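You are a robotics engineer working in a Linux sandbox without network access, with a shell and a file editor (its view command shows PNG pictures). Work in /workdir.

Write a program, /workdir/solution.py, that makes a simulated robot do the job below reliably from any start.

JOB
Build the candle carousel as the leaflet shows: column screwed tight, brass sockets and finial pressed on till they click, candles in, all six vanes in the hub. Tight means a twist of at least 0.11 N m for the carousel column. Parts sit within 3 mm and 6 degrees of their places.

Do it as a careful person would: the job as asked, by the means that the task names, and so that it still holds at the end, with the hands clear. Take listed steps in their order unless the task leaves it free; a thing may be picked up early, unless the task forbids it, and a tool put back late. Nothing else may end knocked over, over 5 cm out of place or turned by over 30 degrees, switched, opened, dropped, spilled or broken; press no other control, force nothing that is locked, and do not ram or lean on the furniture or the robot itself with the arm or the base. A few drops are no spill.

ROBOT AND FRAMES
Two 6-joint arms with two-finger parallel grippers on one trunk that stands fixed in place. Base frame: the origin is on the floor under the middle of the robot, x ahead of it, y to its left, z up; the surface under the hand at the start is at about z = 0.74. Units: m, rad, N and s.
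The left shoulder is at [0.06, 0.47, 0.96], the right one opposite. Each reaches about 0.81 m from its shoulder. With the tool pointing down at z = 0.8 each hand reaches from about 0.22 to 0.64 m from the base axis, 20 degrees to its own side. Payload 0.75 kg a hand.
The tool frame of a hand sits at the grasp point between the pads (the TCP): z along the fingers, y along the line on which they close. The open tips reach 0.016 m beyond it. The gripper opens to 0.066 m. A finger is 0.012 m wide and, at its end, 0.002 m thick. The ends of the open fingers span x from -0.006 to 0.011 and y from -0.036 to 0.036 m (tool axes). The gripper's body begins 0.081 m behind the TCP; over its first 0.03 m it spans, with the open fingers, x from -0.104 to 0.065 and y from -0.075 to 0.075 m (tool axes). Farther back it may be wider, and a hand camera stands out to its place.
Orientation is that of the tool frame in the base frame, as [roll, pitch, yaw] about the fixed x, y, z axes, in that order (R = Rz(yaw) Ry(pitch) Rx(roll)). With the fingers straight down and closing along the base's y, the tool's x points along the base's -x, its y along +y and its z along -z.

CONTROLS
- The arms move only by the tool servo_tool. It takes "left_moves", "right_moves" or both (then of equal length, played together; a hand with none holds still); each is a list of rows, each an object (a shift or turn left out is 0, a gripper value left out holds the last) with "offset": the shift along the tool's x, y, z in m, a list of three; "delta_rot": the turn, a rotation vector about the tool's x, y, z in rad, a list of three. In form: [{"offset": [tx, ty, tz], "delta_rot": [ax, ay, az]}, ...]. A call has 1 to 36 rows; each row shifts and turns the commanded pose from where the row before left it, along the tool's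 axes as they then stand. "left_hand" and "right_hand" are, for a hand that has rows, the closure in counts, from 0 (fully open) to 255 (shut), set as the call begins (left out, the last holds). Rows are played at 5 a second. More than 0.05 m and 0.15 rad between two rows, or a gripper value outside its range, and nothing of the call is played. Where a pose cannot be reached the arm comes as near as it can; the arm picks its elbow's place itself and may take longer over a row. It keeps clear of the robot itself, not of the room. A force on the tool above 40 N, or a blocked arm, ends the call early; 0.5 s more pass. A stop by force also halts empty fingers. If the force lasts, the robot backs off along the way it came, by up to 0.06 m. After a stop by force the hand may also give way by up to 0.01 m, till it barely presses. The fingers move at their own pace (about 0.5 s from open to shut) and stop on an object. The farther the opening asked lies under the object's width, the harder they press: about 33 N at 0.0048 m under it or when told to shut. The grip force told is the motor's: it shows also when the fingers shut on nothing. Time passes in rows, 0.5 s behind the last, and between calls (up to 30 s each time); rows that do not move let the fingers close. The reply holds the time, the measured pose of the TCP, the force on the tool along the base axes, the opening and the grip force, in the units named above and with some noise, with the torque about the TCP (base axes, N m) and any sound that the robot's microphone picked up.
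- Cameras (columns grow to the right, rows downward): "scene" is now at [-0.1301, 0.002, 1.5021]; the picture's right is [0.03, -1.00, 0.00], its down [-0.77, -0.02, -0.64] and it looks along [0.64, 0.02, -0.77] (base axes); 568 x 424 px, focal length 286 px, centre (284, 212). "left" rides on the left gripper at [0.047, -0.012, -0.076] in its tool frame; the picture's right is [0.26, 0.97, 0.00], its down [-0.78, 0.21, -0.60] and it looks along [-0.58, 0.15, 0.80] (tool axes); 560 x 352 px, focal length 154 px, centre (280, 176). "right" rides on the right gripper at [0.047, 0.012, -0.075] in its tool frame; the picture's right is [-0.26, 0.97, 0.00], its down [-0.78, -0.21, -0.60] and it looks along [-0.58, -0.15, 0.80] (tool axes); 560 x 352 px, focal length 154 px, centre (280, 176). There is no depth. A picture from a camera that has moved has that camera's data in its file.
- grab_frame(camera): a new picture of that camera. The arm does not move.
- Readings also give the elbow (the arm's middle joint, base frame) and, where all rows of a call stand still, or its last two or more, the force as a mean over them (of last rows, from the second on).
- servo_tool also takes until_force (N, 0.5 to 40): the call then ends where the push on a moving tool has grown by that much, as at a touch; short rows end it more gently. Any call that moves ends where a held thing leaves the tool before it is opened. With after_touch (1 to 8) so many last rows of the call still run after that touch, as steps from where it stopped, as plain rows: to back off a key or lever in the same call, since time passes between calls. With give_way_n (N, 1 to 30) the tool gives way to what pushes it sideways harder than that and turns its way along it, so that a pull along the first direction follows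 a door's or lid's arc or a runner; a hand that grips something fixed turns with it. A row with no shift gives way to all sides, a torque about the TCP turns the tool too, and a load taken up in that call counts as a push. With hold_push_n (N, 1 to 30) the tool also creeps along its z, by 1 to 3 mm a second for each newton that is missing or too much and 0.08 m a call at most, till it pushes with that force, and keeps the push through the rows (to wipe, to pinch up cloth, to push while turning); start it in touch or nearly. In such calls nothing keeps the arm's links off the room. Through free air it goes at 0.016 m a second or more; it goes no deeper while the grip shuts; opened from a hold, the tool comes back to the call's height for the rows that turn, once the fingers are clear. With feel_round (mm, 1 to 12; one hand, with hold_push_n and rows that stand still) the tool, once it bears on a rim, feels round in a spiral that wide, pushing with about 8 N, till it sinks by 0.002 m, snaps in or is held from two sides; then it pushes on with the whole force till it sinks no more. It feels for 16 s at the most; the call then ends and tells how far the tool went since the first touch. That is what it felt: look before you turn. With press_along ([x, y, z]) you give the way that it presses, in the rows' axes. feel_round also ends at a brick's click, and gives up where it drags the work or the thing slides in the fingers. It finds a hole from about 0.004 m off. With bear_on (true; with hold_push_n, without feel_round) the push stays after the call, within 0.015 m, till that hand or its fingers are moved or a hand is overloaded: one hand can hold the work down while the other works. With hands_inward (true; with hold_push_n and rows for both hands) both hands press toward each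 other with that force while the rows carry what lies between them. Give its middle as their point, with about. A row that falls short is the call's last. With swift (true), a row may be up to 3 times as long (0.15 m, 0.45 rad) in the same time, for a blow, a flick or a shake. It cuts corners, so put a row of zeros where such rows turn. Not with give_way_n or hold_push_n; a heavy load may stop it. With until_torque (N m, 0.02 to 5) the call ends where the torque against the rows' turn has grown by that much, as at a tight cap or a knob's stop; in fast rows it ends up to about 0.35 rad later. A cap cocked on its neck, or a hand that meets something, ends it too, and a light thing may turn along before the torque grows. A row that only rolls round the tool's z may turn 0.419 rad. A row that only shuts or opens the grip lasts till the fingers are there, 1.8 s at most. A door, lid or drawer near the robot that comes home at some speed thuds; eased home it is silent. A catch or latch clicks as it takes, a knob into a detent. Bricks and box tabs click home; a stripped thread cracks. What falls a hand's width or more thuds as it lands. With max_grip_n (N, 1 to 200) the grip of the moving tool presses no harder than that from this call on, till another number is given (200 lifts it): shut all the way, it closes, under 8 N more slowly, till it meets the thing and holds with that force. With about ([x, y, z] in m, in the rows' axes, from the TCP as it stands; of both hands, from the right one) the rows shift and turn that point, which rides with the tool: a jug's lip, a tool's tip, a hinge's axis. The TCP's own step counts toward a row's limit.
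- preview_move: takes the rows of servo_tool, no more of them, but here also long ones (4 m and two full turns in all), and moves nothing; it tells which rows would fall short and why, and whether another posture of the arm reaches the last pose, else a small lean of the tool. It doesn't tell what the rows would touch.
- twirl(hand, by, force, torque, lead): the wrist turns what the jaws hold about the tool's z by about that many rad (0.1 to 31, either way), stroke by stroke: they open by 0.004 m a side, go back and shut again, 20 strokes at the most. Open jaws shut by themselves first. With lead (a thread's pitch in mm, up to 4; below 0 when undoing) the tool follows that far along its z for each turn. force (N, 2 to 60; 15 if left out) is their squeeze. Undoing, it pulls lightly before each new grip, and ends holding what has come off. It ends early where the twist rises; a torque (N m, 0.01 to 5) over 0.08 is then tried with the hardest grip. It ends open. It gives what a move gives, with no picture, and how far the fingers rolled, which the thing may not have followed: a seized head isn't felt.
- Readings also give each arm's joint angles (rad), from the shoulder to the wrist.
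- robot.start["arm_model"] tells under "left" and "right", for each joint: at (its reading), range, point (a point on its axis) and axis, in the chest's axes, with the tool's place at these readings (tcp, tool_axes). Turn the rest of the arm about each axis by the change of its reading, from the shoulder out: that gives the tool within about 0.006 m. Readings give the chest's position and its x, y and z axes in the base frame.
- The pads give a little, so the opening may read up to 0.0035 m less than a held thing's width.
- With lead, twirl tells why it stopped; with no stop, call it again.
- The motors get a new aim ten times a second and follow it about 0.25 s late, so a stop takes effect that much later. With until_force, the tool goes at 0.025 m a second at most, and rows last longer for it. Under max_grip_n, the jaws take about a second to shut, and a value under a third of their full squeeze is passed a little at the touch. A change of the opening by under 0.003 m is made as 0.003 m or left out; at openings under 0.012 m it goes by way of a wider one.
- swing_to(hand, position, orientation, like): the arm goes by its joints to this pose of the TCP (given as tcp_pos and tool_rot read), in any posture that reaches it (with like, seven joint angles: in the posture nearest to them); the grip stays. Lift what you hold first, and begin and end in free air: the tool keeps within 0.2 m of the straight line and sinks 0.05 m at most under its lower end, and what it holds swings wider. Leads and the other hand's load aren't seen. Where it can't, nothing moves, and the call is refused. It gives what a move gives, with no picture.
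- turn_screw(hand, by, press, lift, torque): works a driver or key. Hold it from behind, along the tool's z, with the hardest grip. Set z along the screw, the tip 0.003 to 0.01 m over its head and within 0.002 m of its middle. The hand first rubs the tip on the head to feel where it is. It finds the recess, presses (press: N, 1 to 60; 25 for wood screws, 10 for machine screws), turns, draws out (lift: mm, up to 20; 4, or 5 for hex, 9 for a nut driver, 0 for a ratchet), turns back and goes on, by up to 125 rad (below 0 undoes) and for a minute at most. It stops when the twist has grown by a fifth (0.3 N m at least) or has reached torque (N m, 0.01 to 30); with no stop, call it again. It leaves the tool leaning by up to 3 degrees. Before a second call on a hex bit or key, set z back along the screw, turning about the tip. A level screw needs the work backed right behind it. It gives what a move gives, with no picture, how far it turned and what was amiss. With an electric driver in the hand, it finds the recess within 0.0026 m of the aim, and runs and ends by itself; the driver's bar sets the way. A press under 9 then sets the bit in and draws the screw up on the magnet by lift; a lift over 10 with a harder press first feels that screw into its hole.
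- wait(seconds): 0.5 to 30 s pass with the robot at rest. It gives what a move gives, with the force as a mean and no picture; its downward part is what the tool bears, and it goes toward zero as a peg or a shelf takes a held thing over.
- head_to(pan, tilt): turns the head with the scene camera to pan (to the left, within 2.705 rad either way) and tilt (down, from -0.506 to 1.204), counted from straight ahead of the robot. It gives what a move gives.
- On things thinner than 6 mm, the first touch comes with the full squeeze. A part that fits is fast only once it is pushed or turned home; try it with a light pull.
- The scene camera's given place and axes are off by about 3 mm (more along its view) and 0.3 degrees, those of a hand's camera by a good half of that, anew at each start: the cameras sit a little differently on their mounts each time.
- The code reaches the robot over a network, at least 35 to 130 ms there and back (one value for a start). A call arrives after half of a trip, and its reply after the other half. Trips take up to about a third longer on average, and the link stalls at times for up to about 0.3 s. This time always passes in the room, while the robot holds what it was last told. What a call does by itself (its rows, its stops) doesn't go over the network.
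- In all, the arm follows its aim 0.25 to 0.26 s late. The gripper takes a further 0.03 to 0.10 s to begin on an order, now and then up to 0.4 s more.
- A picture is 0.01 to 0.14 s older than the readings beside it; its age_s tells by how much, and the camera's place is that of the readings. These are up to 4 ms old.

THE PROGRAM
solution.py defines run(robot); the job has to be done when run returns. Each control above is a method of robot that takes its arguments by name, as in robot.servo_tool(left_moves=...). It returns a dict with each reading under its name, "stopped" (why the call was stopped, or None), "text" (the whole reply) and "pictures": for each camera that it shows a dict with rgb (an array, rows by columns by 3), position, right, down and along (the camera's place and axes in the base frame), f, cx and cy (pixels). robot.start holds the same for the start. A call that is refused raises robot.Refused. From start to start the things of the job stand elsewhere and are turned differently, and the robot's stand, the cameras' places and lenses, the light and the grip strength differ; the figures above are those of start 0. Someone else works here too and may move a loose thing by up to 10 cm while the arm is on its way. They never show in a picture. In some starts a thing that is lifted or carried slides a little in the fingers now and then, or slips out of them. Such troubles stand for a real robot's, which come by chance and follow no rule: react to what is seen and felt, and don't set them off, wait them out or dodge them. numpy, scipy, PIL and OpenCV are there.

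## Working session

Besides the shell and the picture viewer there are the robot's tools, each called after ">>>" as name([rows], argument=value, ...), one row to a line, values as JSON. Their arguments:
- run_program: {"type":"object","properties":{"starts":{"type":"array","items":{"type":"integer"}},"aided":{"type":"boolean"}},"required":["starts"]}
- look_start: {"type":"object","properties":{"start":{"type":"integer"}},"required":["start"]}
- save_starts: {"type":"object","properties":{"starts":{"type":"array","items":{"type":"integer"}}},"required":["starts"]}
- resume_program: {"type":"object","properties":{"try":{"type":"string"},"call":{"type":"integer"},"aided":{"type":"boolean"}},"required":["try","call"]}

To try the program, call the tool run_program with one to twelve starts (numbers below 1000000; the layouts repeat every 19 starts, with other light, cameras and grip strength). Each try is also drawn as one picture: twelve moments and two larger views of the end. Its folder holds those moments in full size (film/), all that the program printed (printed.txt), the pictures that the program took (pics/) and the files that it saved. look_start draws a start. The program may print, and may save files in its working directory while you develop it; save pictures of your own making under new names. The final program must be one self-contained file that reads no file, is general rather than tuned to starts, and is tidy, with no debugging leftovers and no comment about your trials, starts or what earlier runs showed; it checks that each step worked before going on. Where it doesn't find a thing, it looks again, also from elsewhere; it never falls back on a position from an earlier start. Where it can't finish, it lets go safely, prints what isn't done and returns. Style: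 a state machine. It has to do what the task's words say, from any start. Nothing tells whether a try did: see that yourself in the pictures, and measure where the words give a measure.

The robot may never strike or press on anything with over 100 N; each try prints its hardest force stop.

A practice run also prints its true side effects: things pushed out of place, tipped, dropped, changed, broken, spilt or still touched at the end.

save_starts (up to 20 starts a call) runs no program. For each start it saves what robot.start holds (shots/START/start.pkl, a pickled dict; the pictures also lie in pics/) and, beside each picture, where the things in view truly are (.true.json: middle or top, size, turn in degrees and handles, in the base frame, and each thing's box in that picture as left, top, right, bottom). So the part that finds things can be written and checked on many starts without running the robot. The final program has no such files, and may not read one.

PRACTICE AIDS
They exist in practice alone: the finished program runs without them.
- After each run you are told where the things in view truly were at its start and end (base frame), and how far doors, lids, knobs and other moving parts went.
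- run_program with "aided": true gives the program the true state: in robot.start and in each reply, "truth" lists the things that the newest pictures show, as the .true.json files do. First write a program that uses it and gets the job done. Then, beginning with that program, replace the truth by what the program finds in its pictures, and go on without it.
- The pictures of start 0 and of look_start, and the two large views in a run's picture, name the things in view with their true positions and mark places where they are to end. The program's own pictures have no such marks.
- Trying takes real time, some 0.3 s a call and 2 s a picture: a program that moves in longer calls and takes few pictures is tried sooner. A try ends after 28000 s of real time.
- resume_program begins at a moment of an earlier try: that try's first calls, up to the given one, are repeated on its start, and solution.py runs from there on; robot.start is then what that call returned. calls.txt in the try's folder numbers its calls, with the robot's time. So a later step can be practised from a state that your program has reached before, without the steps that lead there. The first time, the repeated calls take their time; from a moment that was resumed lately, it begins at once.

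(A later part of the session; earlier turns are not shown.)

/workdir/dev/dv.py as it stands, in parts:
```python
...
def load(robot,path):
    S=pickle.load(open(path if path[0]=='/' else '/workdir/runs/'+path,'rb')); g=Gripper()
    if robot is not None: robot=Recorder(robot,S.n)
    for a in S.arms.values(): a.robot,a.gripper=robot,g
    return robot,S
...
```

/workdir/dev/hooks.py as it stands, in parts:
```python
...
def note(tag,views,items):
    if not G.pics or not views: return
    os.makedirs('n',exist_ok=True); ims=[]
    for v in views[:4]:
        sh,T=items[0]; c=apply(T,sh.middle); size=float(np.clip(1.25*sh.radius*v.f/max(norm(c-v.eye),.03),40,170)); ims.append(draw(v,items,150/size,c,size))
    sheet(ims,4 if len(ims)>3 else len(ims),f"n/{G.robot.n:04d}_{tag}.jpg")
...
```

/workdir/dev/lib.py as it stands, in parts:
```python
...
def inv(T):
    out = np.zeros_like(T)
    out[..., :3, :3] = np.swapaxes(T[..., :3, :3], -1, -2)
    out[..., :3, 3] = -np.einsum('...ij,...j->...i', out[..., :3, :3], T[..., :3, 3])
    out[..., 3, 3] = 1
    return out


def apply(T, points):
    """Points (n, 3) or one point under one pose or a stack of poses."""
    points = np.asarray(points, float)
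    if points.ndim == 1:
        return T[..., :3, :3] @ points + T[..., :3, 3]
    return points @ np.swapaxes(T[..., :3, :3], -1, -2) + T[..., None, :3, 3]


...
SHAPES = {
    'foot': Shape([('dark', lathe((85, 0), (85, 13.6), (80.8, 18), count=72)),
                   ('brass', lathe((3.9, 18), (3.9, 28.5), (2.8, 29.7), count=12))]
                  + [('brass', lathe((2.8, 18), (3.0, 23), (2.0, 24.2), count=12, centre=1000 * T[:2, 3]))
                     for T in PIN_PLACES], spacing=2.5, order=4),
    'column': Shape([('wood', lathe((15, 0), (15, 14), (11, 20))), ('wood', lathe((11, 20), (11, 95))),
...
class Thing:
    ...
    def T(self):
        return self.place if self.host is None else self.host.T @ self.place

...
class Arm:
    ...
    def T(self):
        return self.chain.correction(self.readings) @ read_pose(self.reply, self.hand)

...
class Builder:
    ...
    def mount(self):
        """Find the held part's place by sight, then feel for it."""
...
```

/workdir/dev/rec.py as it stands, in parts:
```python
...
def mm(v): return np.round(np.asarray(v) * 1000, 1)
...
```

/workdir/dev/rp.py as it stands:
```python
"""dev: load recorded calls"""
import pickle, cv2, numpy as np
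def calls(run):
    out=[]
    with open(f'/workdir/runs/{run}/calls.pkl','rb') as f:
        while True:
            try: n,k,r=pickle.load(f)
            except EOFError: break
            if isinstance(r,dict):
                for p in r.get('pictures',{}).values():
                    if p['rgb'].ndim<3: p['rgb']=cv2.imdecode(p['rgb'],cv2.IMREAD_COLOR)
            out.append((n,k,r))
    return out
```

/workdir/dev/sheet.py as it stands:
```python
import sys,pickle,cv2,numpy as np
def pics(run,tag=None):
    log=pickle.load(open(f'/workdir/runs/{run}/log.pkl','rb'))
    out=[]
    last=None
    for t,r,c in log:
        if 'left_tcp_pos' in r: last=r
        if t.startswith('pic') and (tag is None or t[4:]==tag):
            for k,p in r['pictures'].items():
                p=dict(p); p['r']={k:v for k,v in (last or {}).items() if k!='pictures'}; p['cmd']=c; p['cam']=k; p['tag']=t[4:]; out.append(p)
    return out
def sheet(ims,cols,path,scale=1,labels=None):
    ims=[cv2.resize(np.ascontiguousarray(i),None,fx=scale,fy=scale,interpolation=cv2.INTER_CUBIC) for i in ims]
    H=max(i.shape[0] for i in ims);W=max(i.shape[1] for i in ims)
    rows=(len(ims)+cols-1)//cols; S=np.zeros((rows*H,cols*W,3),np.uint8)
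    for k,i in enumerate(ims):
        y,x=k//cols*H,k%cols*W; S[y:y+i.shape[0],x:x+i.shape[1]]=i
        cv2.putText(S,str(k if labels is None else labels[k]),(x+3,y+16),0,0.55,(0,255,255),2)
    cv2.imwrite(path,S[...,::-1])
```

```bash
cd /workdir/dev; cat > t_hit.py <<'E'
import rp,glob,sys
from hooks import *
for run,n0,n1 in (('032_start2',591,599),('032_start3',439,447),('032_start5',594,601),('032_start10',652,657)):
    C=rp.calls(run)
    p=sorted(f for f in glob.glob(f'/workdir/runs/{run}/s/*mount.pkl') if int(f.split('/')[-1][:4])<n0)[-1]
    class Un(pickle.Unpickler):
        def persistent_load(s,i): return SHAPES[i[1]] if i[0]=='shape' else None
    B=Un(open(p,'rb')).load()[0]; arm=B.arm; col=B.bench.parts[1].T
    for n in range(n0+1,n1):
        arm.note(C[n][2]); T=arm.T
        P=apply(inv(T)@col,[[0,0,.1805],[0,0,.139]])
        print(run[4:],n,'tip-seat',mm(apply(T@arm.load[1],np.zeros(3))-B.slot.T[:3,3]),'needle',mm(P[0]),'washer',mm(P[1]),'F',(arm.force@T[:3,:3]).round(0),'M',(np.array(C[n][2]['right_wrist_torque'])@T[:3,:3]).round(2))
E
python3 t_hit.py; python3 -c "
import rp,cv2,numpy as np
C=rp.calls('032_start2')
ims=[list(C[i][2]['pictures'].values())[0]['rgb'][...,::-1] for i in (587,589,591,616,618,620) if C[i][0]=='grab_frame']
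print(len(ims)); cv2.imwrite('/workdir/v/a.png',np.hstack(ims[2:4]))"
```

```text
start2 592 tip-seat [ 1.5  0.4 27.1] needle [ -39.3   44.1 -122.8] washer [-39.6  44.  -81.3] F [ 5.  1. -1.] M [-0.08  0.18  0.  ]
start2 593 tip-seat [ 2.2  1.1 15.5] needle [ -38.4   43.1 -134.6] washer [-38.8  43.1 -93.2] F [ 2. -1. -7.] M [-0.45 -0.44 -0.07]
start2 594 tip-seat [ 4.   1.4 15.4] needle [ -37.3   43.8 -134.7] washer [-37.7  43.9 -93.2] F [ 11.   1. -10.] M [-0.46 -0.84 -0.27]
start2 595 tip-seat [ 4.   1.4 15.3] needle [ -37.3   43.9 -134.8] washer [-37.6  44.  -93.3] F [ 12.  -0. -10.] M [-0.46 -1.13 -0.28]
start2 596 tip-seat [ 4.4  1.7 16. ] needle [ -36.    43.9 -134.3] washer [-36.6  44.  -92.8] F [ 14.   0. -13.] M [-0.52 -1.45 -0.33]
start2 597 tip-seat [ 4.7  2.  16. ] needle [ -35.6   43.9 -134.3] washer [-36.2  44.  -92.8] F [ 16.  -0. -14.] M [-0.67 -1.6  -0.37]
start2 598 tip-seat [ 4.   1.  16.1] needle [ -35.4   43.9 -134.5] washer [-36.3  44.  -93. ] F [ 16.  -0. -15.] M [-0.63 -1.76 -0.39]
start3 440 tip-seat [ 3.7  0.9 31.2] needle [ -36.9   43.6 -119.3] washer [-37.6  43.7 -77.8] F [ 6.  2. -0.] M [0.01 0.01 0.  ]
start3 441 tip-seat [ 3.  -0.5 15.1] needle [ -36.8   44.1 -135.7] washer [-37.8  44.2 -94.2] F [-1. -0. -2.] M [-0.08  0.13  0.02]
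start3 442 tip-seat [ 3.2  0.2 12.1] needle [ -35.6   44.1 -138.6] washer [-36.7  44.2 -97.1] F [10.  0. -6.] M [-0.29 -0.63 -0.23]
start3 443 tip-seat [ 2.2 -0.8 12.2] needle [ -35.7   44.5 -138.9] washer [-37.1  44.4 -97.4] F [11. -1. -5.] M [-0.31 -0.72 -0.17]
start3 444 tip-seat [ 3.3  0.6 12.5] needle [ -34.4   44.  -138.4] washer [-35.7  44.  -96.9] F [13.  0. -7.] M [-0.33 -0.84 -0.28]
start3 445 tip-seat [ 2.4 -0.3 12.4] needle [ -34.8   44.4 -138.7] washer [-36.3  44.3 -97.2] F [11. -0. -7.] M [-0.31 -0.94 -0.29]
start3 446 tip-seat [ 3.3  0.7 12.2] needle [ -34.5   44.1 -138.6] washer [-35.8  44.  -97.1] F [ 13.  -2. -13.] M [-0.75 -1.18 -0.31]
start5 595 tip-seat [ 2.   0.4 26. ] needle [ -36.4   47.3 -123.7] washer [-36.5  47.4 -82.2] F [ 6.  1. -0.] M [-0.01  0.03 -0.01]
start5 596 tip-seat [ 1.4  0.9 13.4] needle [ -36.9   46.7 -136.2] washer [-36.9  46.7 -94.7] F [-1.  0. -2.] M [-0.    0.11  0.  ]
start5 597 tip-seat [ 2.5  0.6 11. ] needle [ -36.9   47.7 -138.4] washer [-36.8  47.6 -96.9] F [ 7.  1. -7.] M [-0.28 -0.59 -0.28]
start5 598 tip-seat [ 2.7  0.4 11. ] needle [ -36.9   47.5 -138.5] washer [-36.9  47.5 -97. ] F [11. -0. -8.] M [-0.48 -0.78 -0.2 ]
start5 599 tip-seat [ 2.7  0.3 10.9] needle [ -37.    47.6 -138.6] washer [-37.   47.5 -97.1] F [ 9. -1. -9.] M [-0.47 -0.44 -0.19]
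start5 600 tip-seat [ 3.   0.5 10.8] needle [ -36.9   47.6 -138.6] washer [-36.8  47.6 -97.1] F [ 10.  -1. -10.] M [-0.52 -0.58 -0.21]
start10 653 tip-seat [ 2.6  2.3 29.4] needle [ -38.1   42.3 -120.7] washer [-38.5  42.4 -79.2] F [5. 1. 0.] M [-0.04  0.16 -0.01]
start10 654 tip-seat [ 2.8  0.8 14.2] needle [ -38.4   44.5 -135.8] washer [-38.9  44.3 -94.3] F [-1. -0. -2.] M [ 0.01  0.17 -0.01]
start10 655 tip-seat [1.7 0.1 9.2] needle [ -38.1   44.3 -141.1] washer [-39.   44.1 -99.6] F [ 5.  1. -1.] M [ 0.03 -0.11 -0.05]
start10 656 tip-seat [2.6 0.5 9.3] needle [ -38.1   44.5 -140.9] washer [-38.8  44.2 -99.4] F [2. 0. 0.] M [-0.09 -0.13 -0.12]
6
```

```bash
cd /workdir; ls dev; wc -l dev/m*.py
```

```text
__pycache__
ba.py
base.py
data
dry.sh
dv.py
e1.py
e2.py
e3.py
e4.py
e5.py
e6.py
e7.py
go.sh
hooks.py
lib.py
m1_kin.py
m2_cal.py
m3_shape.py
m4_world.py
m5_parts.py
m6_arm.py
m7_way.py
m8_find.py
m9_plan.py
ma_bench.py
mb_job.py
mk.sh
mk6.py
mkcal.py
mon.sh
old
old.py
p1.py
p10.py
p2.py
p3.py
p4.py
p5.py
p6.py
p7.py
p8.py
p9.py
plot.py
rec.py
rp.py
s1.py
sheet.py
sol.sh
t1.py
t2.py
t3.py
t4.py
t5.py
t6.py
t_K.py
t_a.py
t_cal.py
t_cal2.py
t_cal3.py
t_cal4.py
t_cal5.py
t_cal6.py
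t_col.py
t_col2.py
t_col3.py
t_col4.py
t_col5.py
t_det0.py
t_det1.py
t_dim1.py
t_dim2.py
t_dim3.py
t_dim4.py
t_dim5.py
t_err.py
t_fing.py
t_fit.py
t_fric.py
t_grip.py
t_hit.py
t_ik.py
t_leaf.py
t_lev.py
t_map.py
t_mat.py
t_mount.py
t_ortho.py
t_plan.py
t_site.py
t_stat.py
t_steps.py
t_x.py
v.py
   208 dev/m1_kin.py
   179 dev/m2_cal.py
   275 dev/m3_shape.py
    44 dev/m4_world.py
   108 dev/m5_parts.py
   208 dev/m6_arm.py
   133 dev/m7_way.py
   296 dev/m8_find.py
   187 dev/m9_plan.py
   143 dev/ma_bench.py
   448 dev/mb_job.py
    12 dev/mk6.py
     9 dev/mkcal.py
  2250 total
```

```bash
cd /workdir/dev; cat mb_job.py
```

```text
# ---------------------------------------------------------------- building

class Fitting:
    """How a part goes home (mm): its leading point's height in its own frame, how far above its
    seat it first meets its host and comes to rest, and from how far off it still finds its way."""

    def __init__(self, lead, touch, rest, capture, clicks=False):
        self.lead, self.touch, self.rest, self.capture = lead / 1000 * EZ, touch / 1000, rest / 1000, capture / 1000
        self.clicks = clicks


FITTING = {'column': Fitting(0, 11.5, 5, 1.3), 'socket': Fitting(0, 6.2, 0, 1.3, clicks=True),
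           'candle': Fitting(0, 14.6, 0, 1.1), 'hub': Fitting(0, 40.3, 0, 1.8),
           'vane': Fitting(-13, 13, 0, 1.1), 'finial': Fitting(0, 14.3, 0, 1.2, clicks=True)}


class Hunch:
    """Where a hole may lie about its mark, given the places where it was not."""

    STEP = 0.00025

    def __init__(self, capture, vague):
        self.capture, self.grid = capture, (np.moveaxis(np.indices((65, 65)), 0, -1) - 32) * self.STEP
        apart = np.sum((self.grid @ np.linalg.inv(0.0007 ** 2 * np.eye(2) + np.outer(vague, vague))) * self.grid, -1)
        self.odds = (1 + apart / 3) ** -2.5

    def best(self):
        chance = ndimage.gaussian_filter(self.odds, 0.6 * self.capture / self.STEP)
        return self.grid.reshape(-1, 2)[chance.argmax()]

    def rule_out(self, place):
        self.odds *= 1 - 0.9 / (1 + (norm(self.grid - place) / self.capture) ** 6)


class Builder:
    """The state machine. Each state is a method that gives the next state."""

    def __init__(self, robot):
        self.rng = np.random.default_rng(0)
        self.body = Body(robot, self.rng)
        self.bench, self.planner = Bench(self.body, self.rng), Planner(self.body.rig, self.body.gripper, self.rng)
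        self.model, self.sited, self.tight = None, False, False
        self.part = self.slot = self.leg = self.arm = None
        self.ghost, self.cleared, self.last_seen = [], [], None
        self.attempts = collections.Counter()

    def run(self, state=None):
        state = state or self.survey
        while state:
            checkpoint(self, state)  #dev
            self.attempts[state.__name__] += 1
            if self.attempts[state.__name__] > 12:
                state = self.finish
            try:
                state = state()
            except (Trouble, self.body.robot.Refused) as trouble:
                print(f'{state.__name__}: {trouble}')
                state = None if state == self.finish else self.recover
        undone = [part.kind for part in self.bench.parts if part not in self.bench.built]
        undone += [] if self.tight else ['tightening the column']
        print('Not done: ' + ', '.join(undone) if undone else 'The carousel is built.')

    def progress(self):
        self.attempts.clear()
        return self.choose

    # ---- deciding

    def survey(self):
        for arm in self.body.arms.values():
            arm.resync()
            arm.follow(arm.sweep(arm.goal, self.body.waiting_posture(arm)), opening=0.03)
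        self.bench.survey()
        return self.choose

    def seek(self):
        """Look for missing parts: first where one was last seen, then all over the table."""
        if self.last_seen is not None and self.attempts['seek'] < 3:
            self.bench.seek(self.last_seen, 0.06 + 0.05 * self.attempts['seek'], 5)
        else:
            self.bench.seek(self.bench.mat.T[:3, 3], 1.0, 12)
        return self.finish if self.bench.missing() and self.attempts['seek'] > 4 else self.choose

    def choose_site(self):
        """Pick a place on the mat for the foot where one arm reaches all round the carousel."""
        bench = self.bench
        places = apply(bench.mat.T, box(np.linspace(-0.085, 0.075, 17), np.arange(-0.21, 0.021, 0.01), (0,)))
        loose = np.array([thing.middle for thing in bench.loose])
        points = [apply(thing.T, thing.shape.skin[::5])[:, :2] for thing in bench.loose]
        crowd = sum(np.clip((0.135 - cKDTree(p).query(places[:, :2])[0]) / 0.035, 0, 1) for p in points)
        options = []
        for arm in self.body.arms.values():
            away = (places - arm.chain.shoulder)[:, :2]
            far = np.clip((norm((loose - arm.chain.shoulder)[:, :2]) - 0.58) / 0.08, 0, 1).sum()
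            cost = (np.maximum(norm(away) - 0.49, 0) / 0.03) ** 2 + crowd + 0.7 * far + 3 * norm(places - bench.foot.T[:3, 3])
            options += zip(cost, shift(places) @ turn(2, np.arctan2(away[:, 1], away[:, 0])))
        space = Space(self.body.gripper, bench.mat, bench.fixtures)
        for _, T in sorted(options, key=lambda option: option[0]):
            if self.planner.plan(bench.foot, T, space):
                log('site', mm(apply(inv(bench.mat.T), T[:3, 3])), [round(norm((T[:3, 3] - a.chain.shoulder)[:2]), 3) for a in self.body.arms.values()])  #dev
                self.model = carousel(T)
                return self.choose
        raise Trouble('the foot is out of reach')

    def plan(self, favour=None):
        here = self.bench.space(self.part)
        there = Space(self.body.gripper, self.bench.mat, self.bench.things(self.part) + self.ghost) if self.ghost else None
        self.leg = self.planner.plan(self.part, self.slot.T, here, there, favour)
        if self.leg:
            self.arm = self.body.arms[self.leg.hand]
        log('plan', self.part.kind, 'aside' if self.ghost else '', describe(self))  #dev
        return self.leg is not None

    def in_the_way(self, part):
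        """Sets up the moving of a part if the carousel would cover it or keep the hand from it."""
        self.part, self.slot = part, next(slot for slot in self.model if slot.kind == part.kind)
        self.ghost = self.model[:self.model.index(self.slot)]
        distance = norm((apply(part.T, part.shape.skin) - self.model[0].T[:3, 3])[:, :2]).min()
        if distance < 0.1 or distance > 0.2:
            return distance < 0.1
        with_it, without = (self.planner.plan(part, self.slot.T, Space(self.body.gripper, self.bench.mat, self.bench.fixtures + ghost))
                            for ghost in (self.ghost, []))
        return without is not None and (with_it is None or with_it.cost > without.cost + 3)

    def clear_site(self):
        """Set aside what is in the way, then bring the foot to its site."""
        for part in self.bench.loose:
            if part not in self.cleared:
                if not self.in_the_way(part):
                    self.cleared.append(part)
                elif self.plan():
                    return self.approach
        self.part, self.slot, self.ghost = self.bench.foot, self.model[0], []
        return self.approach if self.plan() else self.choose_site

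    def choose(self):
        """Decide what comes next in the leaflet's order."""
        bench = self.bench
        slots = [part for part in bench.parts if part not in bench.built]
        if bench.missing():
            return self.seek
        if not self.sited:
            return self.clear_site if self.model else self.choose_site
        if not self.tight and bench.parts[1] in bench.built:
            return self.screw
        if not slots:
            return self.inspect
        near = min((arm.chain.shoulder for arm in self.body.arms.values()), key=lambda p: norm(p - bench.foot.middle))
        self.slot = max((slot for slot in slots if slot.kind == slots[0].kind), key=lambda slot: norm(slot.middle - near))
        self.ghost, last = [], self.part
        for self.part in sorted((part for part in bench.loose if part.kind == self.slot.kind),
                                key=lambda part: (part is not last) * norm(part.middle - bench.foot.middle)):
            if self.plan():
                return self.approach
        raise Trouble(f'no way to take a {self.slot.kind}')

    # ---- taking

    def approach(self):
        """Look at the part from close by, and plan its grip anew on what is seen."""
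        bench, arm, part, before = self.bench, self.arm, self.part, self.part.T @ self.leg.grip
        space = bench.space()
        marks = apply(before, Gripper.TIP + box(*[(-0.012, 0.012)] * 2, (-0.005,)))
        self.views = self.body.look_from(arm, glances(arm, space, before @ shift(0, 0, -0.03), marks, 3, self.rng), space)
        if not self.views:
            raise Trouble('no room to look at it')
        if not bench.refit(part, self.views):
            return self.lose(part.middle)
        if not self.plan(lambda axes: np.sum(axes * before[:3, :3], (-1, -2)) > 2.95):
            return self.choose
        move = inv(before) @ part.T @ self.leg.grip
        alike_ = self.arm is arm and norm(move[:3, 3]) < 0.025 and norm(rotvec(move)) < 0.7
        return self.grasp if alike_ or self.attempts['approach'] % 3 == 0 else self.approach

    def lose(self, place):
        """The part is not where it was thought to be."""
        self.last_seen = place
        if self.part is self.bench.foot:
            self.bench.refind_carousel()
        elif self.part in self.bench.loose:
            self.bench.loose.remove(self.part)
        return self.choose

    def grasp(self):
        bench, arm, part, leg = self.bench, self.arm, self.part, self.leg
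        tool = part.T @ leg.grip
        self.body.travel(arm, arm.chain.inverse(tool @ shift(0, 0, -Planner.BACK)), bench.space(), opening=leg.opening)
        arm.ease(tool @ shift(0, 0, -0.02), tool @ shift(0, 0, -0.008))
        view = arm.look()
        fit = refine(part.shape, part.T, self.views + [view], bench.around(part), reach=(2, 1.5, 1.2), spread=(0.002, 0.015))
        own = refine(part.shape, fit.T, [view], bench.around(part), reach=(1.5,), spread=(1e-4, 0.002))
        log('close', round(fit.score, 2), round(own.score, 2), change(part.T, fit.T, part.shape))  #dev
        note('close', [view], [(part.shape, fit.T)])  #dev
        if own.score < 0.3 and own.seen > 15:
            arm.glide(tool @ shift(0, 0, -Planner.BACK))
            return self.approach
        T = fit.T
        miss = arm.settle(T @ leg.grip, within=(0.001, 0.001, 0.025), tries=6)
        planned, held = inv(leg.grip), inv(arm.T) @ T
        arm.rest(6, opening=0, max_grip_n=HANDLING[part.kind].squeeze)
        log('shut', mm(miss[:3]), 'width', mm(arm.opening), mm(leg.width))  #dev
        if not -0.004 < arm.opening - leg.width < 0.0015:
            raise Trouble(f'the fingers did not close on the {part.kind} as meant')
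        x, _, z = apply(held @ leg.grip, Gripper.TIP)
        arm.load = part.shape, shift(x, 0, z) @ turn(1, rotvec(held @ leg.grip)[1]) @ shift(-Gripper.TIP) @ planned
        arm.pace = HANDLING[part.kind].pace
        (bench.built if part is bench.foot else bench.loose).remove(part)
        arm.glide(shift(0, 0, HANDLING[part.kind].rise) @ T @ leg.grip, 0.008, rest=2)
        self.check_grip(arm.look())
        return self.mount if leg.final and part is not bench.foot else self.set_down

    def check_grip(self, view):
        """Follow any sliding of the held part between the fingers."""
        arm, (shape, held) = self.arm, self.arm.load
        if arm.opening < self.leg.width - 0.005:
            raise Trouble(f'the {self.part.kind} has left the fingers')
        lens = copy.copy(view)
        lens.T, lens.hiders = arm.seat, []
        fit = refine(shape, held, [lens], reach=(4, 3, 2, 1.5, 1.2), spread=(0.001, 0.0001, 0.001, 0.003, 0.02, 0.003))
        log('held', round(fit.score, 2), round(fit.seen), change(held, fit.T, shape), 'w', mm(arm.opening))  #dev
        note('held', [lens], [(shape, fit.T), (shape, held)])  #dev
        if fit.score > 0.35:
            arm.load = shape, fit.T

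    # ---- putting

    def let_go(self):
        arm = self.arm
        arm.nudge(np.zeros(6), rest=1)
        T = arm.T @ arm.load[1]
        arm.rest(4, opening=self.leg.opening, max_grip_n=200)
        arm.load = None
        return T

    def back_off(self):
        self.arm.glide(self.arm.T @ shift(0, 0, -Planner.BACK), 0.01)

    def set_down(self):
        """Put the held part on the mat: where it was planned, else wherever there is room."""
        bench, arm, part, leg = self.bench, self.arm, self.part, self.leg
        space = bench.space()
        target = None if leg.target is None else self.planner.target(part.kind, arm, leg, space, leg.target[None])
        if target is None and part is not bench.foot:
            target = self.planner.target(part.kind, arm, leg, space, *self.planner.resting_places(part.kind, space))
        if target is None:
            target = part.T
        self.body.travel(arm, arm.chain.inverse(shift(0, 0, HANDLING[part.kind].rise) @ target @ inv(arm.load[1])), space, rest=2)
        self.check_grip(arm.look())
        tool = target @ inv(arm.load[1])
        arm.ease(shift(0, 0, 0.011) @ tool, shift(0, 0, 0.004) @ tool)
        arm.settle(shift(0, 0, 0.003) @ tool, within=(0.004, 0.002, 0.025), tries=4)
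        end = arm.sink(Gripper.TIP, apply(tool, Gripper.TIP)[2] - 0.0005)
        log('down', mm(end - apply(tool, Gripper.TIP)))  #dev
        part.place = shift(*(self.let_go()[:2, 3] - target[:2, 3]), 0) @ target
        (bench.built if part is bench.foot else bench.loose).insert(0, part)
        self.back_off()
        if part is bench.foot:
            self.sited = leg.target is not None
            return self.progress()
        return self.progress() if self.ghost else self.choose

    def mount(self):
        """Find the held part's place by sight, then feel for it."""
        bench, arm, slot, fitting = self.bench, self.arm, self.slot, FITTING[self.slot.kind]
        space, rise = bench.space(), shift(0, 0, HANDLING[slot.kind].rise)
        spins = slot.shape.order or 48
        goal = self.planner.target(slot.kind, arm, self.leg, space, slot.T @ turn(2, 2 * np.pi * np.arange(spins) / spins))
        if goal is None or self.attempts['mount'] % 4 == 0:
            self.leg.target = None
            return self.set_down
        marks = apply(goal, fitting.lead + fitting.touch * EZ + ring(0.009, 0, 6))
        views = self.body.look_from(arm, glances(arm, space, rise @ goal @ inv(arm.load[1]), marks, 3, self.rng), space)
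        if not views:
            raise Trouble('no room to look at its place')
        self.check_grip(views[-1])
        if not bench.refit_built(slot.host, views, arm):
            bench.refind_carousel()
            return self.mount
        goal = alike(slot.T, goal, slot.shape.order)
        tool, point = goal @ inv(arm.load[1]), apply(arm.load[1], fitting.lead)
        mark = apply(tool, point)
        self.body.travel(arm, arm.chain.inverse(rise @ tool), space)
        hunch = Hunch(fitting.capture, np.cross(tool[:3, 1], EZ)[:2] * (0.0005 + 0.012 * norm(point - Gripper.TIP)))
        arm.ease(shift(0, 0, fitting.touch + 0.006) @ tool)
        for _ in range(5):
            aim = np.r_[hunch.best(), fitting.touch]
            way = arm.rates(point)[:3, 1]
            arm.heard = ''
            arm.settle(shift(aim + 0.0025 * way / way[2]) @ tool, point)
            reached = arm.sink(point, mark[2] + fitting.touch - 0.0045) - mark
            log('peck', mm(aim[:2]), mm(reached), 'tool', mm(reached * [1, 1, 0] @ tool[:3, :3]))  #dev
            if self.drive_home(shift(*reached[:2], 0) @ tool, point, reached[2], apply(tool, Gripper.TIP)):
                bench.built.append(slot)
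                slot.place = alike(slot.place, inv(slot.host.T) @ self.let_go(), slot.shape.order and slot.kind != 'hub')
                self.back_off()
                return self.check
            hunch.rule_out(reached[:2])
            arm.glide(shift(*reached[:2], fitting.touch + 0.004) @ tool, 0.006, rest=1)
        arm.glide(rise @ tool, 0.01)
        return self.mount

    def drive_home(self, tool, point, height, axis):
        """Take a part that has come down this far on to its seat; false if it has not found its way."""
        arm, fitting = self.arm, FITTING[self.slot.kind]
        seat = apply(tool, point)[2]
        if fitting.touch > 0.008:
            if height > fitting.touch - 0.003:
                return False
            while height > fitting.rest + 0.007:
                level = max(height - 0.008, fitting.rest + 0.004)
                arm.settle(shift(0, 0, level) @ tool, point, (0.001, 0.002, 0.03), tries=2)
                height = apply(arm.T, point)[2] - seat
                log('slide', mm(level), mm(apply(arm.T, point) - apply(tool, point)), arm.force)  #dev
                if height > level + 0.005:
                    break
            height = arm.sink(point, seat + fitting.rest - 0.001)[2] - seat
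            log('sunk', mm(height), arm.force)  #dev
        if not fitting.clicks:
            return height < fitting.touch - 0.006
        arm.press(axis, (5, 10, 15))
        if apply(arm.T, point)[2] - seat > fitting.touch - 0.002 and not arm.heard:
            return False
        arm.press(axis, (20, 25, 29, 33))
        return True

    def check(self):
        """See that the part stays in its place with the fingers off."""
        bench, arm, slot, fitting = self.bench, self.arm, self.slot, FITTING[self.slot.kind]
        space = bench.space()
        views = self.body.look_from(arm, glances(arm, space, arm.T, apply(slot.T, slot.shape.probes[0][::6]), 2, self.rng), space)
        expected = shift(0, 0, fitting.rest) @ slot.T
        fit = refine(slot.shape, expected, views, bench.around(slot), reach=(5, 4, 3, 2, 1.5, 1.2), spread=(0.004, 0.08))
        log('check', slot.kind, round(fit.score, 2), round(fit.seen), change(expected, fit.T, slot.shape), arm.heard, truth(slot))  #dev
        note('check', views, [(slot.shape, fit.T)])  #dev
        if slot.kind == 'hub':
            slot.place = alike(slot.place, inv(slot.host.T) @ fit.T, 0)
        off = fit.T[:3, 3] - expected[:3, 3]
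        if arm.heard and fitting.clicks:
            return self.progress()
        if fit.score > 0.3 and norm(off[:2]) < 0.004:
            self.part = Thing(slot.kind, fit.T)
            return self.reseat if (fitting.clicks or off[2] > 0.002) and self.attempts['reseat'] < 4 else self.progress()
        bench.built.remove(slot)
        if fit.score > 0.45:
            bench.loose.append(Thing(slot.kind, fit.T))
        self.last_seen = slot.middle
        return self.choose

    def reseat(self):
        """Take hold again of a part that sits high or askew in its place, and press it home."""
        slot, fitting, lean = self.slot, FITTING[self.slot.kind], unit(self.part.T[:3, 2] * [1, 1, 0])
        space, T = self.bench.space(slot), shift(0, 0, self.part.T[2, 3] - slot.T[2, 3]) @ slot.T
        leg = self.leg = self.planner.plan(Thing(slot.kind, T), slot.T, space, favour=lambda axes: 2 * abs(axes[..., 1] @ lean))
        if not (leg and leg.final):
            raise Trouble(f'no room to press the {slot.kind}')
        arm, tool = self.body.arms[leg.hand], T @ leg.grip
        self.arm, arm.heard = arm, ''
        self.body.travel(arm, arm.chain.inverse(tool @ shift(0, 0, -Planner.BACK)), self.bench.space(), opening=leg.opening)
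        arm.ease(tool @ shift(0, 0, -0.02), tool @ shift(0, 0, -0.008))
        arm.settle(tool, within=(0.0006, 0.001, 0.02))
        arm.rest(8, opening=0, max_grip_n=4)
        log('reseat', mm(arm.opening), abs(tool[:3, 1] @ lean), truth(slot))  #dev
        arm.press(apply(tool, Gripper.TIP), (5, 10, 15, 20, 25, 29, 33) if fitting.clicks else (4, 8))
        arm.nudge(np.zeros(6), rest=1)
        arm.rest(4, opening=leg.opening, max_grip_n=200)
        self.back_off()
        return self.check

    # ---- screwing

    def screw(self):
        """Turn the column down from above, stroke by stroke, till the twist has risen and stays up."""
        bench, column = self.bench, self.bench.parts[1]
        arm = self.arm = min(self.body.arms.values(), key=lambda arm: norm(arm.chain.shoulder - column.middle))
        space, side = bench.space(), arm.chain.side

        def grip(height, roll):
            q = arm.chain.inverse(column.T @ hand_pose(height * EZ))
            return arm.chain.forward(np.r_[q[:5], side * roll])

        above = grip(0.215, -2.6)
        views = self.body.look_from(arm, glances(arm, space, above, apply(column.T, ring(0.012, 0.12, 6)), 3, self.rng), space)
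        fit = refine(column.shape, shift(0, 0, 0.003) @ column.T, views, bench.around(column), reach=(6, 4, 3, 2, 1.5, 1.2),
                     spread=(0.004, 0.004, 0.004, 0.02, 0.02, 0.1))
        log('column', round(fit.score, 2), change(column.T, fit.T, column.shape))  #dev
        note('column', views, [(column.shape, fit.T)])  #dev
        if fit.score < 0.35:
            bench.refind_carousel()
            return self.screw
        bench.foot.place = shift(*(fit.T[:2, 3] - column.T[:2, 3]), 0) @ bench.foot.T
        self.body.travel(arm, arm.chain.inverse(above), space, opening=0.046)
        height, twists = 0.11 + fit.T[2, 3] - column.T[2, 3], [0.03]
        arm.ease(grip(height + 0.05, -2.6), grip(height + 0.025, -2.6), grip(height + 0.003, -2.6))
        for stroke in range(9):
            arm.settle(grip(height, -2.6), np.zeros(3), (0.0007, 0.002, 0.02))
            arm.rest(5, opening=0, max_grip_n=200)
            if not 0.018 < arm.opening < 0.029:
                raise Trouble('the fingers did not close on the column')
            roll, high = -2.6, 0
            while roll < 2.79 and high < 3:
                roll = min(2.8, roll + (0.25 if high else 0.6 if stroke > 2 else 1.35))
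                height = arm.T[2, 3] - column.T[2, 3]
                arm.roll(grip(height, roll), 6)
                twist = (arm.reply[arm.hand + '_wrist_torque'][2] + arm.rest()[arm.hand + '_wrist_torque'][2]) / 2
                high = high + 1 if twist > min(np.median(twists), 0.05) + 0.12 else 0
                twists.append(twist)
            log('stroke', stroke, mm(height), mm(arm.opening), mm(arm.T[:2, 3] - column.T[:2, 3]), np.round(twists[-9:], 2))  #dev
            arm.nudge(np.zeros(6), rest=1)
            arm.rest(3, opening=0.044)
            self.tight = high == 3
            if self.tight:
                break
            height = max(0.11, height)
            arm.follow(arm.sweep(arm.goal, arm.chain.inverse(grip(height + 0.002, -2.6))))
            arm.resync()
        arm.glide(shift(0, 0, 0.1) @ arm.T, 0.015)
        return self.progress() if self.tight else self.choose

    # ---- ending

    def inspect(self):
        return self.finish

    def recover(self):
        """After a mishap: get clear, and carry on with the part if it is still held."""
        arm = self.body.busy
        if arm is None:
            return self.choose
        arm.resync()
        if arm.load and arm.opening > self.leg.width - 0.005:
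            arm.glide(shift(0, 0, 0.6 * HANDLING[self.part.kind].rise) @ arm.T, 0.01)
            return self.mount if self.leg.final and self.part is not self.bench.foot else self.set_down
        if arm.load:
            self.last_seen, arm.load = apply(arm.T, Gripper.TIP), None
            if self.part is self.bench.foot:
                self.bench.built.insert(0, self.part)
                self.bench.refind_carousel()
        arm.rest(3, opening=min(arm.opening + 0.014, Gripper.WIDEST), max_grip_n=200)
        arm.glide(arm.T @ shift(0, 0, -0.03), 0.01)
        return self.choose

    def finish(self):
        self.body.park(self.bench.space())


def run(robot):
    Builder(robot).run()
```

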